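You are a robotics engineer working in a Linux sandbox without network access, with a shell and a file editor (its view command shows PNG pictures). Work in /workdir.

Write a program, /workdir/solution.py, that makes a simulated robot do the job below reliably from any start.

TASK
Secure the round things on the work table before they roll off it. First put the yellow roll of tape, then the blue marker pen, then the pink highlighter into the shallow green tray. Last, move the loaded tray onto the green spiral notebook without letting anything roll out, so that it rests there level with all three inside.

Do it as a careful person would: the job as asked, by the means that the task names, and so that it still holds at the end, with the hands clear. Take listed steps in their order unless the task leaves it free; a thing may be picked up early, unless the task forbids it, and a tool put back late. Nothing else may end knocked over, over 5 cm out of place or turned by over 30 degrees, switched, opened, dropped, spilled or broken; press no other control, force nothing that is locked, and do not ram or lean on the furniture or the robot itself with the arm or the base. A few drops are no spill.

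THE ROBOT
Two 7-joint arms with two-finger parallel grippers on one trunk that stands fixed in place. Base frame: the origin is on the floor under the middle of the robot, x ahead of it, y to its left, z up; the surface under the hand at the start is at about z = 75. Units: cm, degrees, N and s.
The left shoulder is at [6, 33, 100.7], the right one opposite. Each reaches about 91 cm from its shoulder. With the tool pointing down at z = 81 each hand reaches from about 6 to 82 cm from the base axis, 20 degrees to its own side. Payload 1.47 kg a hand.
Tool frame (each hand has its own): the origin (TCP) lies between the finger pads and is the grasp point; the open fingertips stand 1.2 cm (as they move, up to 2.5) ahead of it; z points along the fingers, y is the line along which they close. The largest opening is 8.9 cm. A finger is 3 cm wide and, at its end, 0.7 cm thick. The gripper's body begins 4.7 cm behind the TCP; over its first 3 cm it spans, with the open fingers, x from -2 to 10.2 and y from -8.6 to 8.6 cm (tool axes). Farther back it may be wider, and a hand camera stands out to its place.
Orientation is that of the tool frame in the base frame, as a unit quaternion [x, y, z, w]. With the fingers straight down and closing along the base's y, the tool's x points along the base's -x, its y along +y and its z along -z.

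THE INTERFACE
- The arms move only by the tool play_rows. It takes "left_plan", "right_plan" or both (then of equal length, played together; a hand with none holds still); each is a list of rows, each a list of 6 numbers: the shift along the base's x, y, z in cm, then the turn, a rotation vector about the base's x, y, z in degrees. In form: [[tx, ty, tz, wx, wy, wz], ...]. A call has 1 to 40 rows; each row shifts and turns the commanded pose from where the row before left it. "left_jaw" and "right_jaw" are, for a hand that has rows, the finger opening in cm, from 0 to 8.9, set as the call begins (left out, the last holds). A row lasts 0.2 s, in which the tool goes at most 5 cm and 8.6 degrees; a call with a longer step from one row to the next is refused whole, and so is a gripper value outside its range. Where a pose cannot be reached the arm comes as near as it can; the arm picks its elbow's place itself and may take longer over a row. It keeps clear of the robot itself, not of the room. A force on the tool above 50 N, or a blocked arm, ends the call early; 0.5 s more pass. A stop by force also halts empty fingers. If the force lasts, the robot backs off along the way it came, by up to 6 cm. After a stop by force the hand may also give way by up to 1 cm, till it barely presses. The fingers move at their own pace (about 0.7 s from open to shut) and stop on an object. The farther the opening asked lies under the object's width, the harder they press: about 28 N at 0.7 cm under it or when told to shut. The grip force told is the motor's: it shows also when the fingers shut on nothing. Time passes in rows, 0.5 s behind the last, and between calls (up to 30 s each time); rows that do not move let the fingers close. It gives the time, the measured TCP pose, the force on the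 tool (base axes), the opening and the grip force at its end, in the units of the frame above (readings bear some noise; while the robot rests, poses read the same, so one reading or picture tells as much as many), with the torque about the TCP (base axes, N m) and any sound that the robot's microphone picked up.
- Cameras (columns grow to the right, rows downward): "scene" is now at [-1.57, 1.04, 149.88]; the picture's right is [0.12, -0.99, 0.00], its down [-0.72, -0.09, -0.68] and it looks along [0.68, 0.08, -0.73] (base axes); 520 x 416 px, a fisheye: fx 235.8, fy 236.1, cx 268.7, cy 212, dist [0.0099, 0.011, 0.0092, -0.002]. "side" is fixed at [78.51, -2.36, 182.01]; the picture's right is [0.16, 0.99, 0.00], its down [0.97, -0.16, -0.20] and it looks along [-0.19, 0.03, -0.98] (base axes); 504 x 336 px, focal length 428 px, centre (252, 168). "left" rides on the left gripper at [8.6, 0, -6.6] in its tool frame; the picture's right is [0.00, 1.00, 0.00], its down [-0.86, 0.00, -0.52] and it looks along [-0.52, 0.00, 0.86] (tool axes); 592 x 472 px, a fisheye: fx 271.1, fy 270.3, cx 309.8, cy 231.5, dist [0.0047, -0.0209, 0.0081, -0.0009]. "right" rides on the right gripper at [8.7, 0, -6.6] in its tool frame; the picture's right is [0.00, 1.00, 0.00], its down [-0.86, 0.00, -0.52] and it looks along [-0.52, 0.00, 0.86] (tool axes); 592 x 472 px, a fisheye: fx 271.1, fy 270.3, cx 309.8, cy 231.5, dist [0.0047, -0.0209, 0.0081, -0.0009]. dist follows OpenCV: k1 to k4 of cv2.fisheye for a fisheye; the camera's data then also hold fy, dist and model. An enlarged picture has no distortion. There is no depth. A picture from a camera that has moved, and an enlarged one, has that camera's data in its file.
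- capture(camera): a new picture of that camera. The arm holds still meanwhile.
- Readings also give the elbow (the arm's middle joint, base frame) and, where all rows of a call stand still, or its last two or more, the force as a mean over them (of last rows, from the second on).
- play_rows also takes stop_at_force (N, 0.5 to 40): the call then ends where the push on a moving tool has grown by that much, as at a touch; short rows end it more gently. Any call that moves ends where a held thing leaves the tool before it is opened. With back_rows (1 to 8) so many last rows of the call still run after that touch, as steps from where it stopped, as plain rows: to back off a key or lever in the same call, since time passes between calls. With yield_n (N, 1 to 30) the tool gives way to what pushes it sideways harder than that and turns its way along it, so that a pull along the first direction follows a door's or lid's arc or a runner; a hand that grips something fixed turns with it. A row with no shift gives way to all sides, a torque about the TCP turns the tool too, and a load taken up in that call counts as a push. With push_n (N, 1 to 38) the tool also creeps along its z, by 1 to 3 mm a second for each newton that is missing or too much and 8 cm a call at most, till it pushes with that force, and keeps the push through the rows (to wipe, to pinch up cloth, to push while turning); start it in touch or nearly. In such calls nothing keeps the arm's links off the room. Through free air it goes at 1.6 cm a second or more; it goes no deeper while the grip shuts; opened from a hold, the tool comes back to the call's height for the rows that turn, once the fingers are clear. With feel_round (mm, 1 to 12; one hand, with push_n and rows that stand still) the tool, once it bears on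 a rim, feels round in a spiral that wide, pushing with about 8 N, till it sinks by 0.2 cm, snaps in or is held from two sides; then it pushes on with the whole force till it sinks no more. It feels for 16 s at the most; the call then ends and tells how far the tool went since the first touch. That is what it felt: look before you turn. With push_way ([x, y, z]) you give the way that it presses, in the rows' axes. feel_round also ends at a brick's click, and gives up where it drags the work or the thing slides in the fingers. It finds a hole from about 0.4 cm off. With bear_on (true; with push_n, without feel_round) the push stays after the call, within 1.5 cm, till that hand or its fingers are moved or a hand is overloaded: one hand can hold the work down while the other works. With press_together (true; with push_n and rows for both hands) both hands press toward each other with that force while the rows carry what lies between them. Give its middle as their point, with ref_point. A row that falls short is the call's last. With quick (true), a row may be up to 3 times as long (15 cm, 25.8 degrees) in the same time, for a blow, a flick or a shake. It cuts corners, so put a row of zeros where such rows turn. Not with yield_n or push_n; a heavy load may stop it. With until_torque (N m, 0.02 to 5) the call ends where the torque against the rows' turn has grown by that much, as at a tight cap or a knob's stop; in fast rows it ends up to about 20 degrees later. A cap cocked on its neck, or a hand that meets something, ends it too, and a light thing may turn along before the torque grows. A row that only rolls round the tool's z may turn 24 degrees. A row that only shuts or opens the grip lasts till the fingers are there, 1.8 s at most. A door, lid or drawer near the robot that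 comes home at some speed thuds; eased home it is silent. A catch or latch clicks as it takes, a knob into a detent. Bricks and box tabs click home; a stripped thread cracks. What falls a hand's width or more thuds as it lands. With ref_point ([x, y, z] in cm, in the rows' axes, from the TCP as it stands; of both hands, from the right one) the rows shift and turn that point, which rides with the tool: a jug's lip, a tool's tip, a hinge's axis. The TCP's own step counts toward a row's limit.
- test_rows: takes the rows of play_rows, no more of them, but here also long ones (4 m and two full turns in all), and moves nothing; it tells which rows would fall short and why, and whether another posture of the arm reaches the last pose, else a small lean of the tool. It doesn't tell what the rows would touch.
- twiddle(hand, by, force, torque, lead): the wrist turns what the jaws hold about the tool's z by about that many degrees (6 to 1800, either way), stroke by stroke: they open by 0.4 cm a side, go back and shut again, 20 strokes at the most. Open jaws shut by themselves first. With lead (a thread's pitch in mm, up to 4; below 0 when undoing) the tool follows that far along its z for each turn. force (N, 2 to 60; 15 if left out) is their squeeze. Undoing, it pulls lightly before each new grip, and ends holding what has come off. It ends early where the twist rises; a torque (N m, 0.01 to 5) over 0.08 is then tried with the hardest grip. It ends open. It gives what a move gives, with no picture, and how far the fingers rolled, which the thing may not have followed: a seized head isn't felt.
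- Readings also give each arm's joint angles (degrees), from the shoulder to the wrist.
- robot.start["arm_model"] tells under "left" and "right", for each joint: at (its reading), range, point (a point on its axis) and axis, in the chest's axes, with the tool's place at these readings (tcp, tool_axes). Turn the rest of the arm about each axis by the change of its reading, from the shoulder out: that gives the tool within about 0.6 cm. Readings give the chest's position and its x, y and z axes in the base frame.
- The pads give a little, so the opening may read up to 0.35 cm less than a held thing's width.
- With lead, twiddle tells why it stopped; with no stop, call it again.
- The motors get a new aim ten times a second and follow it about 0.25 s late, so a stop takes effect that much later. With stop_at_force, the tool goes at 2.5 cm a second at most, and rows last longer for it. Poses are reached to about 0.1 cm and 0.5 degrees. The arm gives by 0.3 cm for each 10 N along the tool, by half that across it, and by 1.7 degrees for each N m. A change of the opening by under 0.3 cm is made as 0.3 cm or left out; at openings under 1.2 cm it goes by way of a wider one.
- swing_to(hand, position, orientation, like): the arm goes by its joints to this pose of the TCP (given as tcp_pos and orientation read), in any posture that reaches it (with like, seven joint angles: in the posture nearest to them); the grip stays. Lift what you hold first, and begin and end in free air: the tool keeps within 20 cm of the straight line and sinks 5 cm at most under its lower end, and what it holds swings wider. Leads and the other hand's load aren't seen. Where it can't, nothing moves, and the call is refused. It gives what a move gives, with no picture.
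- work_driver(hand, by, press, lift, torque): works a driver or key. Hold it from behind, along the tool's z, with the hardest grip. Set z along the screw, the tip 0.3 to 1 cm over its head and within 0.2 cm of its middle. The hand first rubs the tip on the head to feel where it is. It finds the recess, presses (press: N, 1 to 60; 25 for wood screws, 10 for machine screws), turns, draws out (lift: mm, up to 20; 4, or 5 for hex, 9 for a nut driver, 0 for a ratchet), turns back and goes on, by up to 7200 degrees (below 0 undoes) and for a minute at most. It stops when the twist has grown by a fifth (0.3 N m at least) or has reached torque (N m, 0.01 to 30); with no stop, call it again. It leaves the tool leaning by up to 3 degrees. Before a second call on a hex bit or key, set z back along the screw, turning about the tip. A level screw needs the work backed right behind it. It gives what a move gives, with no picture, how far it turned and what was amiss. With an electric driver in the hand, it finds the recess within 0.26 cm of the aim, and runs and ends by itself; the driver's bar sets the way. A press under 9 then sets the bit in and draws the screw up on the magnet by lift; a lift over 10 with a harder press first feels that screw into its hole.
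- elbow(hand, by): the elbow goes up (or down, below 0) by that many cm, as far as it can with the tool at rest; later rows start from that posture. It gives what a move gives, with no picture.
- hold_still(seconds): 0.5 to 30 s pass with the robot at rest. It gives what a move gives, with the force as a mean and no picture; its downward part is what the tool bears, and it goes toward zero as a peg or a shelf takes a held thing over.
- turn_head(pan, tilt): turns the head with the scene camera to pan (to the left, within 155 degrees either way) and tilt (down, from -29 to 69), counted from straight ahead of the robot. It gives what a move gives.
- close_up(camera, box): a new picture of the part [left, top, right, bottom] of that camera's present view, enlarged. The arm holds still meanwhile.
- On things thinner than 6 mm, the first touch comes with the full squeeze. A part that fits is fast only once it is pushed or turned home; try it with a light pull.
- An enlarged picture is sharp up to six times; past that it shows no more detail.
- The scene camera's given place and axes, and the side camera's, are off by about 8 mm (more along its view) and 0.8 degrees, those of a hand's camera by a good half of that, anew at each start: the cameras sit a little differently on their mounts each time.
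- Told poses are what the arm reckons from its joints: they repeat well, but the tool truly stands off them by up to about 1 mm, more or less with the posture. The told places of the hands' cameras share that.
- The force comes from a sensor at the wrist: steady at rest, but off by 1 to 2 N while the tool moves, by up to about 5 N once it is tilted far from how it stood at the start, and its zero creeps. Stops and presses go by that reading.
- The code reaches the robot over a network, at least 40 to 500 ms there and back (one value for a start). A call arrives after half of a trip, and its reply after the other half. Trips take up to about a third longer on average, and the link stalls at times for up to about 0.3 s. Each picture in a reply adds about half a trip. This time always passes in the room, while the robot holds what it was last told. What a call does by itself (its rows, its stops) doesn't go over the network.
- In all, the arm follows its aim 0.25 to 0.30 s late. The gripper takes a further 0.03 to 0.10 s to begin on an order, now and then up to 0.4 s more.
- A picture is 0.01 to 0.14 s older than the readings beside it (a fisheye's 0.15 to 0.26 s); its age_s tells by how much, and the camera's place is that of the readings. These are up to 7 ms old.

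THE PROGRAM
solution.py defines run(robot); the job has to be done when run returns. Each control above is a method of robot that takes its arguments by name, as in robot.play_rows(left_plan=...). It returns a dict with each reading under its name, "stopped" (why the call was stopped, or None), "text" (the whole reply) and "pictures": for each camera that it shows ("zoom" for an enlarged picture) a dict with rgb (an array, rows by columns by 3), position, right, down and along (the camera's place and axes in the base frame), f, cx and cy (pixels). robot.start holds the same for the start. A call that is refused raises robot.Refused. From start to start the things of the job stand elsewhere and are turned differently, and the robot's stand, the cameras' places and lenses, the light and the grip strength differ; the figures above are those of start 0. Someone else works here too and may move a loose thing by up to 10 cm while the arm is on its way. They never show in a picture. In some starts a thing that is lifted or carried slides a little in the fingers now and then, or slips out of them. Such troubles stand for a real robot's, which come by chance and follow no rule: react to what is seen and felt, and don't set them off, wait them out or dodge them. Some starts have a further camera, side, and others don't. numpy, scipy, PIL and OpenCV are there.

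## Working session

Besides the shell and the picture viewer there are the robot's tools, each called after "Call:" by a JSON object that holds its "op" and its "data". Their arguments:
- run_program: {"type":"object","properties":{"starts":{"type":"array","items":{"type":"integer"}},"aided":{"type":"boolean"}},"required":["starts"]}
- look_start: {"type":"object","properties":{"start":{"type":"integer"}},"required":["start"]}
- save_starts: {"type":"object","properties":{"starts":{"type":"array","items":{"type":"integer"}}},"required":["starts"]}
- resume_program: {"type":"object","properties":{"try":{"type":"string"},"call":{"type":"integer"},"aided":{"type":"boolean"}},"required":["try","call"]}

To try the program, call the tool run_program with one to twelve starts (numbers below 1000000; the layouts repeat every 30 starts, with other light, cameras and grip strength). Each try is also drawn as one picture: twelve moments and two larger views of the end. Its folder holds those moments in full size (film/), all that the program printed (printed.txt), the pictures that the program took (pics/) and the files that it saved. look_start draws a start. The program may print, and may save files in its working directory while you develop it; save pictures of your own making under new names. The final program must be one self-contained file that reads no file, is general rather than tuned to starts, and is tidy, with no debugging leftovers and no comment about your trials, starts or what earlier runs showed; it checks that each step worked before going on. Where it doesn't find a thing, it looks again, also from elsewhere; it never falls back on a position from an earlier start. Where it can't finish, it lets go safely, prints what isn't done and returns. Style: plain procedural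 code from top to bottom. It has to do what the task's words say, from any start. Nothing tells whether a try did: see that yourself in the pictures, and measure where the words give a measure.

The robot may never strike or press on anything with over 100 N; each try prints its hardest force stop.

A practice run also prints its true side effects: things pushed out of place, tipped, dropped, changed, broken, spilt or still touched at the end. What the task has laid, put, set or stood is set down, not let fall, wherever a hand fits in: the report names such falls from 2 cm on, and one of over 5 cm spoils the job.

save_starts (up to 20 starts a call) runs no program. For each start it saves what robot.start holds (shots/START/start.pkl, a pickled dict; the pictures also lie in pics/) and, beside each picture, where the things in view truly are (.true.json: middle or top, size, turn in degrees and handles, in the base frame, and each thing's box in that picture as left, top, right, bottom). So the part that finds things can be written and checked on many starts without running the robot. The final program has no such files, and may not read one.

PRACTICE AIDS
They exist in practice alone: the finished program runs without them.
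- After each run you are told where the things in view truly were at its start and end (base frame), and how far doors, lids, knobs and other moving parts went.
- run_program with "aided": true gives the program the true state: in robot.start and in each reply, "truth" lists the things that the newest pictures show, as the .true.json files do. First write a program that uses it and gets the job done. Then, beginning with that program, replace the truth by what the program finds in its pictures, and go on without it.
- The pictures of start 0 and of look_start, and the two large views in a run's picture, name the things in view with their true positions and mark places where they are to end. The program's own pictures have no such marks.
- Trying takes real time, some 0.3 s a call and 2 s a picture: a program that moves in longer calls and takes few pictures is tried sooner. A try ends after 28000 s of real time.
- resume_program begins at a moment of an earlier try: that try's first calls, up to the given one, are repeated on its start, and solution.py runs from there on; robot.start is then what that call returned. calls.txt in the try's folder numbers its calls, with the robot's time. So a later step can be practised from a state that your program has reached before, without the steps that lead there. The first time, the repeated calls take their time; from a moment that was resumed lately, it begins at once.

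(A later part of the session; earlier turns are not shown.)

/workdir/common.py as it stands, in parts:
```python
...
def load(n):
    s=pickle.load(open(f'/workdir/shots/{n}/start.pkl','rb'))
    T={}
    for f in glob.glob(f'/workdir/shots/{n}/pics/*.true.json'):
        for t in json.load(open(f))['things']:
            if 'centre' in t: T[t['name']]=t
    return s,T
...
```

```bash
cd /workdir; cat > aided.py <<'E'
import itertools, pickle
import numpy as np
from scipy.spatial.transform import Rotation as Rot
np.set_printoptions(precision=2, suppress=True, linewidth=200)

TABLE = 75.0
HANDS = ("left", "right")
SIDE = {"left": 1, "right": -1}
ITEMS = ("tape", "marker", "highlighter")
SHAPE = {"tape": (3.1, 3.1, 3.1), "marker": (6.75, 0.92, 0.4), "highlighter": (6.1, 0.85, 0.4),
         "tray": (10.0, 7.0, 1.3), "notebook": (10.5, 7.6, 0.2)}
HEIGHT = {"tape": 1.9, "marker": 1.8, "highlighter": 1.7, "tray": 2.5, "notebook": 1.3}
TRAY_INSIDE = (9.6, 6.6, 0.9)
TRAY_FLOOR = 0.5
SLOTS = {"tape": (5.3, -2.5, 0), "marker": (-0.1, 3.2, 9), "highlighter": (-3.0, -2.0, 29)}
FLIP = Rot.from_quat([1, 0, 0, 0])
CARRY = 4.0
state, world, LOG = {}, {}, []
NAMES = {"insulating tape": "tape", "marker pen": "marker", "highlighter": "highlighter", "small tray": "tray", "notebook": "notebook"}
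TRUE = {}

class Trouble(Exception):
    pass

def note(r):
    state.update({k: v for k, v in r.items() if k not in ("pictures",)})
    return r

def wrap(a, period=360):
    return (a + period / 2) % period - period / 2

def to_base(points, pose):
    pose = np.asarray(pose, float)
    c, s = np.cos(np.radians(pose[..., 2])), np.sin(np.radians(pose[..., 2]))
    u, v = points[..., 0], points[..., 1]
    return np.stack([pose[..., 0] + c * u - s * v, pose[..., 1] + s * u + c * v], -1)

def to_local(points, pose):
    pose = np.asarray(pose, float)
    c, s = np.cos(np.radians(pose[..., 2])), np.sin(np.radians(pose[..., 2]))
    x, y = points[..., 0] - pose[..., 0], points[..., 1] - pose[..., 1]
    return np.stack([c * x + s * y, c * y - s * x], -1)

def compose(pose, local):
    local = np.asarray(local, float); pose = np.asarray(pose, float)
    return np.concatenate([to_base(local, pose), (pose[..., 2] + local[..., 2])[..., None]], -1)

def distance(points, pose, shape):
    q = np.abs(to_local(points, pose)) - [shape[0] - shape[2], shape[1] - shape[2]]
    return np.linalg.norm(np.maximum(q, 0), axis=-1) + np.minimum(q.max(-1), 0) - shape[2]

def outline(name):
    a, b, _ = SHAPE[name]
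    if name == "tape":
        t = np.linspace(0, 2 * np.pi, 20, endpoint=False)
        return a * np.c_[np.cos(t), np.sin(t)]
    return np.array([(u, v) for u in np.linspace(-a, a, 13) for v in (-b, b)])

def finger_points(opening):
    return np.array([(u, s * (opening / 2 + t)) for u in (-1.5, 0, 1.5) for s in (-1, 1) for t in (0, 0.7)])

def grid(*axes):
    return np.stack(np.meshgrid(*axes, indexing="ij"), -1).reshape(-1, len(axes)).astype(float)

def shoulder(hand):
    return np.array([6, 33 * SIDE[hand], 100.7])

def bearing(hand, p):
    d = np.asarray(p)[..., :2] - shoulder(hand)[:2]
    return np.degrees(np.arctan2(d[..., 1], d[..., 0]))

def unwind(hand, pose):
    pose = np.array(pose, float)
    b = bearing(hand, pose)
    pose[..., 3] = b + wrap(pose[..., 3] - b)
    return pose

def orientation(pose):
    return Rot.from_euler("ZXY", np.asarray(pose)[..., [3, 5, 4]] * [1, 1, -1], degrees=True) * FLIP

def hand_pose(hand):
    yaw, roll, pitch = (Rot.from_quat(state[hand + "_orientation"]) * FLIP).as_euler("ZXY", degrees=True)
    return unwind(hand, [*state[hand + "_tcp_pos"], yaw, -pitch, roll])

def tip_ahead(opening):
    return np.interp(opening, [0, 1.8, 3, 4.5, 6, 7.2, 8.9], [2.42, 2.49, 2.46, 2.35, 2.1, 1.8, 1.25])

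def stretch(hand, pose):
    axis = orientation(pose).apply([0, 0, 1])
    d = pose[..., :3] - 24.7 * axis - shoulder(hand)
    along = (d * axis).sum(-1)
    across = np.linalg.norm(d - along[..., None] * axis, axis=-1)
    return np.hypot(along, across - 7.6)

def strain(hand, pose):
    s = stretch(hand, pose + [0, 0, CARRY, 0, 0, 0])
    turn = np.abs(wrap(pose[..., 3] - bearing(hand, pose)))
    cost = 0.15 * np.maximum(s - 60, 0) + 0.2 * (turn / 90) ** 2 + 0.012 * np.abs(pose[..., 4]) + 0.03 * np.abs(pose[..., 5])
    return np.where((s < 64.0) & (turn < 150), cost, np.inf)

def tool_poses(spots, level, tilt, roll, opening):
    poses = np.zeros((len(spots), 6))
    poses[:, [0, 1, 3]] = spots
    poses[:, 2] = level + 1.5 * np.sin(np.radians(abs(tilt))) + (opening / 2 + 0.7) * np.sin(np.radians(abs(roll)))
    poses[:, 4:] = tilt, roll
    poses[:, :3] -= tip_ahead(opening) * orientation(poses).apply([0, 0, 1])
    return poses

def raised(hand, pose, by):
    pose = pose + [0, 0, by, 0, 0, 0]
    while stretch(hand, pose) > 63.0:
        d = pose[:2] - shoulder(hand)[:2]
        pose[:2] -= 0.5 * d / np.linalg.norm(d)
    return unwind(hand, pose)

def rows_between(start, goal, parts, pivot=(0, 0, 0)):
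    poses = start + np.asarray(parts)[:, None] * (goal - start)
    turns = orientation(poses)
    arms = turns.apply(pivot)
    places = poses[:, :3] + arms[0] + np.asarray(parts)[:, None] * (arms[-1] - arms[0]) - arms
    return np.c_[np.diff(places, axis=0), (turns[1:] * turns[:-1].inv()).as_rotvec(degrees=True)].tolist()

def smooth_rows(start, goal, step, turn, pivot=(0, 0, 0)):
    fine = np.array(rows_between(start, goal, np.linspace(0, 1, 21), pivot))
    need = 20 * max(np.linalg.norm(fine[:, :3], axis=1).max() / step, np.linalg.norm(fine[:, 3:], axis=1).max() / turn)
    n = int(need) + 3
    speed = np.minimum(np.minimum(np.arange(1, n + 1), np.arange(n, 0, -1)), 3)
    return rows_between(start, goal, np.r_[0, np.cumsum(speed)] / speed.sum(), pivot)

def play(robot, hand, rows, jaw=None, **options):
    for first in range(0, len(rows), 40):
        if jaw is not None:
            options[hand + "_jaw"] = float(jaw)
        reply = note(robot.play_rows(**{hand + "_plan": rows[first:first + 40]}, **options))
        if reply["stopped"]:
            return reply["stopped"]

def move(robot, hand, goal, jaw=None, step=4.0, turn=7.5, pivot=(0, 0, 0)):
    goal = unwind(hand, goal)
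    stopped = play(robot, hand, smooth_rows(hand_pose(hand), goal, step, turn, pivot), jaw)
    err = hand_pose(hand) - goal
    print(f"   {state['time_s']} {hand} {goal} str {stretch(hand,goal):.1f} err {np.abs(err[:3]).max():.2f} {np.abs(err[3:]).max():.1f} q {state[hand+'_joint angles']} w {state[hand+'_gripper_width']} {stopped}")
    if stopped or np.linalg.norm(err[:3]) > 1:
        raise Trouble(f"move fell short {stopped}")

def reachable(robot, hand, poses):
    rows, start = [], hand_pose(hand)
    for goal in poses:
        goal = unwind(hand, goal)
        rows += rows_between(start, goal, np.linspace(0, 1, 2 + int(abs(goal[3] - start[3]) / 45)))
        start = goal
    reply = robot.test_rows(**{hand + "_plan": rows})
    if "fall short" in reply["text"]: print("   TEST", reply["text"])
    return "fall short" not in reply["text"]

def set_jaw(robot, hand, opening):
    play(robot, hand, [[0.0] * 6] * 4, opening)
    return state[hand + "_gripper_width"]

def lower(robot, hand, z):
    way = hand_pose(hand)[2] - z
    rows = [[0, 0, -0.25, 0, 0, 0]] * max(0, int((way - 0.6) / 0.25)) + [[0, 0, -0.12, 0, 0, 0]] * 13
    stopped = play(robot, hand, rows, stop_at_force=3.5)
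    print(f"   lower: {hand_pose(hand)[2] - z:.2f} F {state[hand+'_force']} {stopped and stopped[:90]}")
    return hand_pose(hand)[2] - z

def look(robot, hand, tag):
    r = robot.capture(camera=hand)
    for t in r["truth"]:
        if t["name"] in NAMES and "centre" in t:
            n = NAMES[t["name"]]
            p = np.array([*t["centre"][:2], t["yaw"] + (90 if n == "notebook" else 0)])
            if n in world and np.linalg.norm(p[:2] - world[n][:2]) > 0.35: print("   seen elsewhere:", n, world[n], p, t["centre"][2], t["tilt"])
            world[n] = p; TRUE[n] = t
    LOG.append(dict(tag=tag, hand=hand, pic=r["pictures"][hand], truth=dict(TRUE), seen=r["truth"], state={k: v for k, v in state.items() if k not in ('text', 'truth', 'arm_model')}))

def survey_pose(hand):
    return np.array([59, 24 * SIDE[hand] + 2, 118, 0, 13, 0.0])

def park_pose(hand):
    return np.array([48, 46 * SIDE[hand], 108, 0, 0, 0.0])

def slot(name):
    u, v, yaw = SLOTS[name]; a, b = state["mirror"]
    return compose(world["tray"], [a * u, b * v, a * b * yaw])

def place_options(name):
    spots = grid(np.arange(-6, 6.1, 0.3), np.arange(-4.5, 4.6, 0.3), np.arange(-90, 90, 15 if name == "tape" else 5))
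    spots = compose(world["tray"], spots)
    points = to_base(np.r_[outline(name), finger_points(2 * SHAPE[name][1] + 0.3)], spots[:, None])
    room = -distance(points, world["tray"], TRAY_INSIDE).max(1)
    spots, points, room = spots[room > 0], points[room > 0], room[room > 0]
    later = np.full(len(spots), 1.0)
    for other in ITEMS:
        if other != name and in_tray(other):
            room = np.minimum(room, distance(points, world[other], SHAPE[other]).min(1))
        elif other != name:
            later = np.minimum(later, distance(points[:, :-12], slot(other), SHAPE[other]).min(1))
    off = np.linalg.norm(spots[:, :2] - slot(name)[:2], axis=1)
    if name != "tape":
        off += np.abs(wrap(spots[:, 2] - slot(name)[2], 180)) / 10
    cost = 3 * np.maximum(0.7 - room, 0) + 0.5 * (1 - later) + 0.15 * off
    best = np.argsort(cost)[:1500]
    return np.r_[spots[best], spots[best] + [0, 0, 180]], np.tile(cost[best], 2)

def in_tray(name):
    return distance(to_base(outline(name), world[name]), world["tray"], TRAY_INSIDE).max() < 0.4

def cheapest(hand, options, level, tilt, rolls, width):
    best = (np.inf, None, None)
    for roll in rolls:
        poses = tool_poses(options[0], level, tilt, roll, width)
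        cost = options[1] + strain(hand, poses)
        i = np.argmin(cost)
        if cost[i] < best[0]: best = (cost[i], unwind(hand, poses[i]), options[0][i])
    return best

def plan_item(name, hands):
    width = 2 * SHAPE[name][1]
    picks = compose(world[name], grid([0], [0], np.arange(0, 360, 10 if name == "tape" else 180)))
    picks = (picks, np.zeros(len(picks)))
    places = place_options(name)
    plans = []
    for hand in hands:
        for tilt in (0, 10, 20, 30):
            a = cheapest(hand, picks, TABLE + 0.3, tilt, (0,), width)
            b = cheapest(hand, places, TABLE + TRAY_FLOOR + 0.3, tilt, (0,) if name == "tape" else (0, -10, 10, -20, 20), width)
            if np.isfinite(a[0] + b[0]): plans.append((a[0] + b[0], hand, a[1], b[1]))
    return sorted(plans, key=lambda p: p[0])

UP = np.array([0, 0, 1, 0, 0, 0.0])
def put_item(robot, name):
    width = 2 * SHAPE[name][1]
    plans = plan_item(name, HANDS)
    print(name, plans[:2])
    _, hand, pick, place = plans[0]
    other = HANDS[1 - HANDS.index(hand)]
    move(robot, other, park_pose(other))
    opening = width + 1.8
    move(robot, hand, raised(hand, pick, 13), jaw=opening)
    look(robot, hand, "look " + name)
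    for k in range(3):
        for _, hand, pick, place in plan_item(name, [hand]):
            if reachable(robot, hand, [pick + CARRY * UP, pick, pick + CARRY * UP, place + CARRY * UP, place]): break
        move(robot, hand, pick + 3.5 * UP)
        old = world[name]
        look(robot, hand, "hover " + name)
        if np.linalg.norm(old[:2] - world[name][:2]) < 0.3: break
    extra = (tip_ahead(width) - tip_ahead(opening)) * np.cos(np.radians(pick[4])) + 0.3
    lower(robot, hand, pick[2] - extra)
    move(robot, hand, hand_pose(hand) + extra * UP)
    print("   width", set_jaw(robot, hand, width - 0.9), state[hand + "_finger_force"])
    move(robot, hand, hand_pose(hand) + CARRY * UP, step=1.5)
    look(robot, hand, "lifted " + name)
    move(robot, hand, place + (CARRY - TRAY_FLOOR) * UP, step=2.5, turn=6)
    look(robot, hand, "over " + name)
    lower(robot, hand, place[2])
    set_jaw(robot, hand, width + 0.8)
    move(robot, hand, hand_pose(hand) + 4 * UP, step=1.5)
    move(robot, hand, raised(hand, hand_pose(hand), 10))
    look(robot, hand, "placed " + name)
    print("   PLACED", name, to_local(world[name], world["tray"]), wrap(world[name][2] - world["tray"][2], 180), "planned", to_local(place[:2], world["tray"]), wrap(place[3] - world["tray"][2], 180), TRUE[name]["centre"][2])

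def plan_tray():
    plans = []
    hand = "right"
    for tilt in (0, 10, 20, 30, -10):
        for u, side, flip, turn in itertools.product((0, -1.5, 1.5, -3, 3), (-1, 1), (0, 180), (0, 180)):
            grip = np.array([u, 6.8 * side, flip])
            spots = np.array([compose(world["tray"], grip), compose(world["notebook"] + [0, 0, turn], grip)])
            poses = tool_poses(spots, TABLE + TRAY_FLOOR + 0.3, tilt, 0, 0.4)
            poses[1, 2] += 1.3
            room = min(distance(to_base(finger_points(1.8), spots[0]), world[n], SHAPE[n]).min() for n in ITEMS)
            cost = strain(hand, poses).sum() + 0.1 * abs(u) + 3 * max(0.5 - room, 0) + 0.001 * abs(np.diff(unwind(hand, poses)[:, 3])[0])
            if np.isfinite(cost): plans.append((cost, hand, *unwind(hand, poses)))
    return sorted(plans, key=lambda p: p[0])

def head(robot, tag):
    p = world["notebook"]
    if tag == "before":
        note(robot.turn_head(pan=float(np.degrees(np.arctan2(p[1], p[0]))), tilt=42))
    r = robot.close_up(camera="scene", box=[190, 140, 340, 270])
    LOG.append(dict(tag="head " + tag, hand="scene", pic=r["pictures"]["zoom"], truth=dict(TRUE), seen=r["truth"], state={}))

def move_tray(robot):
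    move(robot, "left", park_pose("left"))
    hand = "right"
    p = world["notebook"]
    move(robot, hand, raised(hand, np.array([p[0] - 6, p[1], 85, bearing(hand, p), 15, 0]), 12), jaw=1.8)
    look(robot, hand, "look notebook"); head(robot, "before")
    plans = plan_tray(); print("tray", plans[:2])
    move(robot, hand, raised(hand, plans[0][2], 13))
    look(robot, hand, "look tray")
    for k in range(3):
        for _, hand, pick, place in plan_tray():
            if reachable(robot, hand, [pick + CARRY * UP, pick, pick + CARRY * UP, place + 2.5 * UP, place]): break
        move(robot, hand, pick + 3.5 * UP)
        old = world["tray"]
        look(robot, hand, "hover tray")
        if np.linalg.norm(old[:2] - world["tray"][:2]) < 0.3: break
    lower(robot, hand, pick[2] - 0.3)
    move(robot, hand, hand_pose(hand) + 0.3 * UP)
    print("   width", set_jaw(robot, hand, 0), state[hand + "_finger_force"], state[hand + "_force"])
    pivot = orientation(hand_pose(hand)).inv().apply(np.r_[world["tray"][:2], 76] - hand_pose(hand)[:3])
    move(robot, hand, hand_pose(hand) + 3.5 * UP, step=0.8)
    look(robot, hand, "lifted tray"); print(TRUE["tray"], state[hand + "_force"])
    move(robot, hand, place + 2.2 * UP, step=1.6, turn=4, pivot=pivot)
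    look(robot, hand, "over tray"); head(robot, "over"); print(TRUE["tray"])
    lower(robot, hand, place[2])
    set_jaw(robot, hand, 1.8)
    move(robot, hand, hand_pose(hand) + 4 * UP, step=1.5)
    move(robot, hand, raised(hand, np.array([p[0] - 6, p[1], 85, bearing(hand, p), 15, 0]), 12))
    look(robot, hand, "placed tray"); print(TRUE["tray"], TRUE["notebook"])

def run(robot):
    note(robot.start)
    try:
        for hand in HANDS:
            p = survey_pose(hand)
            b = float(bearing(hand, p))
            note(robot.swing_to(hand=hand, position=p[:3].tolist(), orientation=orientation(p).as_quat().tolist(), like=[-b * SIDE[hand], 20, 0, 110, 0, 100, -b * SIDE[hand]]))
            print(hand, state[hand + "_joint angles"], hand_pose(hand))
        for hand in HANDS: look(robot, hand, "survey")
        state["mirror"] = min(itertools.product((-1, 1), (-1, 1)), key=lambda m: np.linalg.norm(to_base(np.array([5.3 * m[0], -2.5 * m[1]]), world["tray"]) - shoulder("left")[:2]))
        for name in ITEMS: put_item(robot, name)
        move_tray(robot)
        for hand in HANDS[::-1]: move(robot, hand, survey_pose(hand), jaw=8.9)
        for hand in HANDS: look(robot, hand, "survey end")
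    except Trouble as e:
        print("TROUBLE", e)
    finally:
        pickle.dump(LOG, open("log.pkl", "wb"))
E
cp aided.py solution.py
```

```text
(no output)
```

Call:
{"op": "run_program", "data": {"starts": [0,5], "aided": true}}

```text
start 0: the program ran to its end; ended at 143 s after 85 calls; force stops 0; side effects: screen cloth was pushed out of place; picture: runs/004_start0/film.png
truly, at the start (base frame, cm): insulating tape middle [58.9, 20.7, 75.9], turned -136.0 degrees; small tray top [66.0, -8.2, 75.5], turned -155.0 degrees; marker pen middle [64.7, 36.1, 75.9], turned -4.0 degrees; highlighter middle [58.9, -28.0, 75.8], turned 27.0 degrees; small tray middle [66.0, -8.2, 76.3], turned -155.0 degrees; notebook middle [76.3, -36.3, 75.6], turned 15.0 degrees; blue phone middle [75.0, 15.0, 75.4], turned 4.0 degrees
truly, at the end (base frame, cm): insulating tape middle [77.6, -31.0, 77.7], turned 81.0 degrees; small tray top [76.3, -36.3, 76.8], turned 105.0 degrees; marker pen middle [73.2, -37.0, 77.7], turned -66.0 degrees; highlighter middle [78.5, -39.0, 77.6], turned -46.0 degrees; small tray middle [76.3, -36.3, 77.6], turned 105.0 degrees; notebook middle [76.3, -36.3, 75.6], turned 15.0 degrees; lamp head middle [95.5, -6.6, 100.7], turned to -0.4 degrees (shut -20.0, open 50.0)
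truly, parts that move: lamp head turns from -20 (shut) to 50 (open) degrees: -0.4 at the start, -0.4 to -0.4 on the way, -0.4 at the end; gadget drawer slides from 0 (shut) to 328 (open) mm: 0 at the start, 0 to 0 on the way, 0 at the end; blue phone power key slides from 0 (shut) to 1 (open) mm: -0 at the start, -0 to -0 on the way, -0 at the end; power bank button slides from 0 (shut) to 1 (open) mm: -0 at the start, -0 to -0 on the way, -0 at the end; lamp button slides from 0 (shut) to 2 (open) mm: -0 at the start, -0 to -0 on the way, -0 at the end; fan rotor turns from 0 (shut) to 360 (open) degrees: 0 at the start, 0 to 0 on the way, 0 at the end; stationery drawer slides from 0 (shut) to 328 (open) mm: 0 at the start, 0 to 0 on the way, 0 at the end; fan button slides from 0 (shut) to 2 (open) mm: -0 at the start, -0 to -0 on the way, -0 at the end
 (np.float64(0.3698554789772329), 'right', array([ 69.93, -13.53,  78.24,  25.  ,   0.  ,   0.  ]), array([ 70.12, -39.51,  79.54, -75.  ,   0.  ,   0.  ]))]
   110.4 right [ 68.57 -14.16  91.24  25.     0.     0.  ] str 59.7 err 0.06 0.1 q [15.6, 39.8, 1.9, 69.4, -1.4, 70.8, -7.5] w 1.75 None
   112.2 right [ 68.57 -14.16  81.74  25.     0.     0.  ] str 58.0 err 0.06 0.1 q [15.4, 45.3, 1.9, 75.8, -1.6, 58.9, -7.3] w 1.75 None
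   lower: -0.06 F [0.7, -0.2, 0.8] stopped in row 21 (right hand): the force on the tool changed by as much as was asked; the
   118.4 right [ 68.65 -14.23  78.18  24.96  -0.11   0.02] str 57.9 err 0.02 0.0 q [15.4, 48.3, 1.9, 76.9, -1.8, 55.0, -7.3] w 1.75 None
   width 0.4 26.2 [0.4, -0.2, 0.1]
   122.0 right [ 68.63 -14.25  81.68  25.07  -0.14  -0.09] str 58.1 err 0.04 0.1 q [15.4, 45.3, 1.9, 76.0, -1.8, 58.7, -7.2] w 0.4 None
{'name': 'small tray', 'centre': [65.9, -8.1, 79.8], 'size': [20.0, 14.0, 2.5], 'yaw': -155.0, 'tilt': 1, 'foot_top_z': [78.4, 81.2]} [0.7, 0.0, -1.7]
   128.1 right [ 69.73 -38.06  81.74 -75.     0.     0.  ] str 56.6 err 0.07 0.4 q [9.0, 43.4, -18.6, 81.9, 15.5, 57.0, 61.9] w 0.4 None
   seen elsewhere: tape [  60.4   -7.7 -179. ] [ 77.6 -31.1  81. ] 79.8 0
   seen elsewhere: marker [ 67.1 -10.9  35. ] [ 73.2 -37.1 -66. ] 79.8 18
   seen elsewhere: highlighter [68.2 -5.5 54. ] [ 78.4 -39.2 -46. ] 79.7 18
   seen elsewhere: tray [  65.9   -8.1 -155. ] [ 76.3 -36.4 105. ] 79.7 0
{'name': 'small tray', 'centre': [76.3, -36.4, 79.7], 'size': [20.0, 14.0, 2.5], 'yaw': 105.0, 'tilt': 0, 'foot_top_z': [78.5, 81.0]}
   lower: -0.05 F [0.3, -0.2, -0.7] stopped in row 15 (right hand): the force on the tool changed by as much as was asked; the
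   134.9 right [ 69.71 -38.04  83.46 -75.21   0.11   0.23] str 56.7 err 0.01 0.0 q [9.2, 42.1, -19.0, 81.0, 14.7, 59.2, 62.5] w 1.82 None
   137.9 right [ 70.3  -36.3   97.    -2.69  15.     0.  ] str 53.8 err 0.06 0.2 q [3.8, 23.0, -8.1, 91.1, 4.0, 51.3, -2.9] w 1.82 None
{'name': 'small tray', 'centre': [76.3, -36.3, 77.6], 'size': [20.0, 14.0, 2.5], 'yaw': 105.0, 'tilt': 0, 'foot_top_z': [76.3, 78.9]} {'name': 'notebook', 'centre': [76.3, -36.3, 75.6], 'size': [15.5, 21.0, 1.3], 'yaw': 15.0, 'tilt': 0, 'foot_top_z': [75.0, 76.3]}
   140.4 right [ 59. -22. 118.  -0.  13.   0.] str 57.3 err 0.04 0.4 q [15.0, 5.1, -2.2, 79.6, -2.4, 82.4, 13.0] w 8.88 None
   142.8 left [ 59.  26. 118.   0.  13.   0.] str 56.7 err 0.11 0.3 q [12.5, 3.9, -4.4, 81.1, -1.4, 82.5, 8.2] w 8.88 None

start 5: the program ran to its end; ended at 142 s after 72 calls; force stops 0; side effects: none; picture: runs/004_start5/film.png
truly, at the start (base frame, cm): insulating tape middle [71.1, 21.1, 75.9], turned 77.0 degrees; small tray top [70.7, -11.5, 75.5], turned 162.0 degrees; marker pen middle [52.3, 5.3, 75.9], turned 146.0 degrees; highlighter middle [55.3, -30.7, 75.8], turned 9.0 degrees; small tray middle [70.7, -11.5, 76.3], turned 162.0 degrees; notebook middle [88.4, -37.5, 75.6], turned -151.0 degrees; sponge middle [79.0, 71.0, 76.6]; stationery drawer middle [63.8, 60.4, 62.3], slid to 0.0 (shut 0.0, open 32.8); power bank middle [81.8, 50.3, 76.5], turned -100.0 degrees
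truly, at the end (base frame, cm): insulating tape middle [65.9, -7.8, 76.4], turned 72.0 degrees; small tray top [70.7, -11.2, 75.5], turned 162.0 degrees; marker pen middle [70.0, -14.2, 76.4], turned 173.0 degrees; highlighter middle [74.4, -10.1, 76.3], turned 12.0 degrees; small tray middle [70.7, -11.2, 76.3], turned 162.0 degrees; notebook middle [88.4, -37.5, 75.6], turned -151.0 degrees; screen cloth middle [81.8, -8.7, 75.1], its own corners [[87.3, 0.8, 75.1], [73.3, -3.1, 75.1], [76.4, -17.2, 75.0], [90.3, -13.4, 75.1]], 100% lying open; gadget drawer middle [63.7, -10.5, 62.3], slid to 0.0 (shut 0.0, open 32.8); blue phone power key middle [76.3, 13.1, 75.4], slid to -0.0 (shut 0.0, open 0.1); empty cable box middle [92.8, 4.8, 76.3], turned -176.0 degrees; blue phone middle [80.0, 15.0, 75.4], turned 4.0 degrees; lamp button middle [102.1, -4.0, 77.3], slid to -0.0 (shut 0.0, open 0.2); lamp head middle [100.5, -6.6, 100.7], turned to -0.4 degrees (shut -20.0, open 50.0); cordless reading lamp middle [105.0, -7.0, 87.5], turned -95.0 degrees; wooden phone stand middle [107.5, -23.1, 80.9], turned -100.0 degrees
truly, parts that move: stationery drawer slides from 0 (shut) to 328 (open) mm: 0 at the start, 0 to 0 on the way, 0 at the end; lamp head turns from -20 (shut) to 50 (open) degrees: -0.4 at the start, -0.4 to -0.4 on the way, -0.4 at the end; lamp button slides from 0 (shut) to 2 (open) mm: -0 at the start, -0 to -0 on the way, -0 at the end; power bank button slides from 0 (shut) to 1 (open) mm: -0 at the start, -0 to -0 on the way, -0 at the end; gadget drawer slides from 0 (shut) to 328 (open) mm: 0 at the start, 0 to 0 on the way, 0 at the end; blue phone power key slides from 0 (shut) to 1 (open) mm: -0 at the start, -0 to -0 on the way, -0 at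 the end
-30.71  78.1    8.86   9.67  -0.06] str 37.2 err 0.08 0.1 q [-3.0, 17.3, 5.2, 133.3, -1.2, 19.8, -5.9] w 3.47 None
   width 1.6 16.7
   102.5 right [ 54.88 -30.72  82.06   8.86   9.67  -0.06] str 37.6 err 0.06 0.0 q [-3.4, 11.4, 5.8, 132.9, -0.2, 26.1, -6.6] w 1.6 None
   106.7 right [ 74.07 -10.51  82.01  12.    10.     0.  ] str 60.1 err 0.16 0.3 q [15.0, 51.3, 5.7, 67.8, -7.2, 50.9, 9.9] w 1.6 None
   seen elsewhere: highlighter [ 55.2 -30.6   9. ] [ 74.4 -10.3  12. ] 79.9 1
   lower: 0.04 F [0.6, 0.4, 0.4] stopped in row 21 (right hand): the force on the tool changed by as much as was asked; the
   116.0 right [ 74.09 -10.46  82.56  12.33  10.27  -0.07] str 60.1 err 0.05 0.1 q [15.0, 51.1, 5.7, 67.5, -7.0, 51.5, 9.8] w 2.54 None
   117.9 right [ 74.07 -10.51  92.59  12.33  10.15  -0.06] str 61.7 err 0.07 0.0 q [15.3, 46.3, 6.1, 59.3, -6.2, 64.5, 9.0] w 2.54 None
   PLACED highlighter [-3.18 -2.19] 30.0 planned [-2.93 -1.88] 29.999999999999943 76.3
   119.8 left [ 48.  46. 108.   0.   0.   0.] str 48.4 err 0.05 0.2 q [9.8, -8.6, -24.8, 106.8, -3.6, 80.8, -14.1] w 6.98 None
   122.5 right [ 79.9  -37.35  97.    -3.13  15.     0.  ] str 63.0 err 0.08 0.1 q [-4.1, 48.1, 1.5, 50.7, -1.3, 66.2, 0.3] w 1.79 None
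tray [(np.float64(1.2640980894361362), 'right', array([ 67.44, -17.49,  78.66, -18.  ,  30.  ,   0.  ]), array([ 81.86, -39.73,  79.96, -61.  ,  30.  ,   0.  ])), (np.float64(1.320805764014132), 'right', array([ 66.01, -17.03,  78.66, -18.  ,  30.  ,   0.  ]), array([ 81.13, -38.42,  79.96, -61.  ,  30.  ,   0.  ]))]
   127.8 right [ 67.44 -17.49  91.66 -18.    30.     0.  ] str 47.3 err 0.11 0.2 q [28.2, 20.5, -12.0, 108.6, -27.3, 29.2, 57.4] w 1.79 None
   130.6 right [ 67.44 -17.49  82.16 -18.    30.     0.  ] str 46.3 err 0.15 0.1 q [30.3, 31.0, -15.7, 110.4, -32.3, 17.6, 65.7] w 1.79 None
   lower: 0.11 F [-0.1, 0.2, 0.7] stopped in row 21 (right hand): the force on the tool changed by as much as was asked; the
   137.7 right [ 67.45 -17.39  78.77 -18.19  30.02   0.12] str 46.5 err 0.02 0.0 q [31.5, 35.5, -17.6, 109.9, -33.4, 13.6, 68.4] w 1.79 None
   width 0.39 26.3 [0.4, -0.1, -0.2]
   141.6 right [ 67.45 -17.43  82.26 -18.19  30.02   0.12] str 46.3 err 0.09 0.0 q [30.5, 31.0, -15.9, 110.5, -32.0, 17.5, 65.4] w 0.0 stopped in row 7 (right hand): the held thing left the tool; the commanded pose is now the measured one
TROUBLE move fell short stopped in row 7 (right hand): the held thing left the tool; the commanded pose is now the measured one
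```

```bash
cd /workdir; ls runs/004_start0 runs/004_start0/pics | tr '\n' ' '; cut -c1-170 runs/004_start0/printed.txt | head -50; cat > sheet.py <<'E'
import sys,pickle,cv2,numpy as np
L=pickle.load(open(sys.argv[1]+'/log.pkl','rb'))
sel=[l for l in L if len(sys.argv)<3 or any(k in l['tag'] for k in sys.argv[2:])]
ims=[]
for l in sel:
    im=cv2.resize(l['pic']['rgb'][:,:,::-1].copy(),(444,354),interpolation=cv2.INTER_AREA);cv2.putText(im,l['tag'],(5,20),0,0.7,(0,0,255),2);ims.append(im)
while len(ims)%4: ims.append(ims[0]*0)
cv2.imwrite('/workdir/v/a.jpg',np.vstack([np.hstack(ims[i:i+4]) for i in range(0,len(ims),4)]),[1,90])
E
python3 sheet.py runs/004_start0 survey tray notebook head "over" 
```

```text
runs/004_start0: calls.txt film film.png log.pkl pics printed.txt solution.py  runs/004_start0/pics: 000_left.json 000_left.png 000_right.json 000_right.png 000_scene.json 000_scene.png 000_side.json 000_side.png 004_left.json 004_left.png 005_right.json 005_right.png 009_left.json 009_left.png 012_left.json 012_left.png 018_left.json 018_left.png 021_left.json 021_left.png 027_left.json 027_left.png 031_left.json 031_left.png 035_left.json 035_left.png 041_left.json 041_left.png 044_left.json 044_left.png 050_left.json 050_left.png 054_right.json 054_right.png 057_right.json 057_right.png 063_right.json 063_right.png 066_right.json 066_right.png 072_right.json 072_right.png 076_right.json 076_right.png 078_zoom.json 078_zoom.png 081_right.json 081_right.png 084_right.json 084_right.png 090_right.json 090_right.png 093_right.json 093_right.png 094_zoom.json 094_zoom.png 100_right.json 100_right.png 104_left.json 104_left.png 105_right.json 105_right.png left [9.4, 3.9, -1.2, 80.8, -1.7, 82.6, 8.1] [ 59.    26.02 118.02  -0.11  12.74   0.01]
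right [11.9, 5.3, 1.1, 79.2, -3.0, 82.9, 12.9] [ 59.   -21.96 118.     0.11  12.97  -0.01]
tape [(np.float64(0.4359726784005083), 'left', array([ 58.9 ,  20.7 ,  77.35, -16.  ,   0.  ,   0.  ]), array([ 60.51,  -7.78,  77.85, -65.  ,   0.  ,   0.  ])), (np.floa
   10.7 right [ 48. -46. 108.  -0.   0.   0.] str 48.4 err 0.12 0.3 q [-1.9, -7.9, -14.3, 106.8, -1.7, 81.1, -15.7] w 8.88 None
   13.3 left [ 58.9   20.7   90.35 -16.     0.     0.  ] str 48.9 err 0.03 0.4 q [11.2, 17.2, 2.1, 105.8, -0.7, 56.7, -2.3] w 7.99 None
   15.2 left [ 58.9   20.7   80.85 -16.     0.     0.  ] str 47.0 err 0.04 0.3 q [11.1, 25.6, 2.0, 110.5, -1.1, 43.9, -2.0] w 7.99 None
   lower: 0.02 F [-0.2, -0.3, 0.2] stopped in row 23 (left hand): the force on the tool changed by as much as was asked; the 
   21.8 left [ 58.9   20.72  77.37 -15.74   0.     0.  ] str 46.7 err 0.05 0.1 q [11.2, 29.5, 2.0, 111.2, -1.3, 39.2, -1.8] w 7.99 None
   width 6.2 22.4
   25.1 left [ 58.88  20.7   81.33 -16.33   0.02  -0.11] str 47.0 err 0.06 0.1 q [10.9, 24.9, 2.3, 110.5, -1.2, 44.5, -2.4] w 6.2 None
   28.8 left [ 60.51  -7.78  81.35 -65.     0.     0.  ] str 60.7 err 0.09 0.6 q [29.2, 53.1, 13.3, 64.1, -12.2, 64.2, -21.8] w 6.17 None
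   seen elsewhere: tape [  58.9   20.8 -136. ] [  60.4   -7.8 -179. ] 79.9 1
   lower: -0.04 F [-0.1, 0.0, 0.9] stopped in row 21 (left hand): the force on the tool changed by as much as was asked; the 
   36.9 left [ 60.44  -7.83  81.79 -65.    -0.18   0.29] str 60.7 err 0.05 0.0 q [29.1, 52.6, 13.4, 64.2, -12.2, 64.5, -22.3] w 7.1 None
   38.5 left [ 60.39  -7.79  91.8  -65.    -0.18   0.29] str 62.4 err 0.06 0.0 q [30.0, 48.9, 14.0, 54.1, -11.1, 78.1, -23.4] w 7.1 None
   PLACED tape [ 4.77 -2.55] -24.0 planned [ 4.58 -2.71] -90.0 76.4
marker [(np.float64(0.7607886983063185), 'left', array([64.7 , 36.1 , 77.79, -4.  ,  0.  ,  0.  ]), array([ 66.71, -10.59,  78.69,  35.  ,   0.  , -20.  ])), (np.float64(
   40.6 right [ 48. -46. 108.  -0.   0.   0.] str 48.4 err 0.05 0.2 q [-1.9, -7.9, -14.2, 106.7, -1.8, 81.0, -15.7] w 8.88 None
   44.0 left [64.7  36.1  90.79 -4.    0.    0.  ] str 53.3 err 0.06 0.2 q [-0.9, 25.4, -2.6, 93.0, 1.4, 61.6, -7.8] w 3.7 None
   46.2 left [64.7  36.1  81.29 -4.    0.    0.  ] str 51.5 err 0.07 0.2 q [-1.1, 32.7, -2.3, 98.1, 1.8, 49.3, -8.0] w 3.7 None
   lower: 0.04 F [0.1, -0.2, 0.1] stopped in row 20 (left hand): the force on the tool changed by as much as was asked; the 
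   52.1 left [64.72 36.06 77.83 -3.78  0.   -0.11] str 51.2 err 0.05 0.0 q [-1.1, 36.2, -2.2, 99.0, 1.9, 44.9, -8.1] w 3.7 None
   width 1.65 17.4
   55.3 left [64.71 36.07 81.77 -3.78  0.   -0.11] str 51.5 err 0.05 0.0 q [-1.1, 32.2, -2.3, 98.1, 1.7, 49.7, -7.9] w 1.65 None
   60.2 left [ 66.71 -10.59  82.19  35.     0.   -20.  ] str 59.7 err 0.17 0.3 q [34.8, 52.1, -0.9, 69.8, 11.5, 39.9, 61.5] w 1.65 None
   seen elsewhere: marker [64.7 35.9 -4. ] [ 67.1 -11.   35. ] 80.4 20
   lower: -0.39 F [-1.0, -0.8, 0.9] stopped in row 23 (left hand): the force on the tool changed by as much as was asked; the 
   68.8 left [ 66.62 -10.51  82.4   34.68   0.31 -19.88] str 59.6 err 0.10 0.0 q [34.8, 52.0, -0.9, 69.8, 11.5, 40.1, 61.5] w 2.64 None
   70.3 left [ 66.61 -10.45  92.3   34.68   0.31 -19.88] str 60.8 err 0.07 0.1 q [35.0, 45.8, -1.8, 63.9, 10.3, 52.0, 63.7] w 2.64 None
   PLACED marker [0.05 3.18] 10.0 planned [0.14 2.69] 10.0 76.4
highlighter [(np.float64(0.5308472950223838), 'right', array([ 58.9 , -28.  ,  77.79,  27.  ,   0.  ,   0.  ]), array([67.66, -5.2 , 78.29, 55.  ,  0.  ,  0.  ])), (np.fl
   75.4 left [ 48.  46. 108.   0.   0.   0.] str 48.4 err 0.11 0.3 q [2.0, -7.9, -17.8, 106.3, -2.1, 81.3, -15.3] w 2.64 None
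   77.8 right [ 58.9  -28.    90.79  27.     0.     0.  ] str 47.9 err 0.03 0.1 q [8.4, 15.0, -3.2, 108.1, 0.9, 57.1, -22.3] w 3.46 None
   80.0 right [ 58.9  -28.    81.29  27.     0.     0.  ] str 45.8 err 0.09 0.1 q [8.0, 23.3, -2.7, 113.5, 1.5, 43.3, -22.7] w 3.46 None
   lower: -0.04 F [0.6, -0.2, 0.2] stopped in row 22 (right hand): the force on the tool changed by as much as was asked; the
   86.4 right [ 58.93 -28.01  77.74  27.07  -0.03  -0.11] str 45.6 err 0.05 0.0 q [7.8, 27.3, -2.5, 114.1, 1.7, 38.6, -22.7] w 3.46 None
   width 1.55 18.9
   89.7 right [ 58.89 -28.02  81.72  27.07  -0.03  -0.11] str 45.9 err 0.03 0.0 q [7.9, 22.7, -2.6, 113.3, 1.3, 43.9, -22.5] w 1.55 None
   92.8 right [67.66 -5.2  81.79 55.    0.    0.  ] str 60.3 err 0.09 0.2 q [20.7, 51.0, 5.8, 66.3, -5.0, 62.9, -28.1] w 1.55 None
   seen elsewhere: highlighter [ 58.8 -28.   27. ] [67.6 -5.3 55. ] 79.9 1
   lower: -0.12 F [0.2, -0.1, 0.8] stopped in row 22 (right hand): the force on the tool changed by as much as was asked; the
   101.0 right [67.71 -5.24 82.19 54.67  0.05  0.1 ] str 60.4 err 0.10 0.0 q [20.6, 50.7, 6.0, 66.1, -5.0, 63.4, -28.0] w 2.48 None
   102.6 right [67.64 -5.19 92.09 54.67  0.05  0.1 ] str 62.1 err 0.06 0.0 q [20.8, 46.8, 6.4, 56.3, -4.6, 77.1, -28.4] w 2.48 None
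   seen elsewhere: highlighter [67.6 -5.3 55. ] [68.  -5.5 54. ] 76.3 18
   PLACED highlighter [-3.14 -1.29] 29.0 planned [-2.96 -1.71] 30.0 76.3
   103.9 left [ 48.  46. 108.   0.   0.   0.] str 48.4 err 0.04 0.2 q [2.1, -7.9, -17.7, 106.5, -2.6, 81.1, -15.0] w 2.64 None
   106.5 right [ 70.3  -36.3   97.    -2.69  15.     0.  ] str 53.8 err 0.04 0.2 q [3.0, 23.0, -7.3, 91.0, 3.8, 51.2, -2.7] w 1.75 None
tray [(np.float64(0.2242638604380945), 'right', array([ 68.57, -14.16,  78.24,  25.  ,   0.  ,   0.  ]), array([ 69.73, -38.06,  79.54, -75.  ,   0.  ,   0.  ])), (np.flo
   110.4 right [ 68.57 -14.16  91.24  25.     0.     0.  ] str 59.7 err 0.06 0.1 q [15.6, 39.8, 1.9, 69.4, -1.4, 70.8, -7.5] w 1.75 None
   112.2 right [ 68.57 -14.16  81.74  25.     0.     0.  ] str 58.0 err 0.06 0.1 q [15.4, 45.3, 1.9, 75.8, -1.6, 58.9, -7.3] w 1.75 None
```

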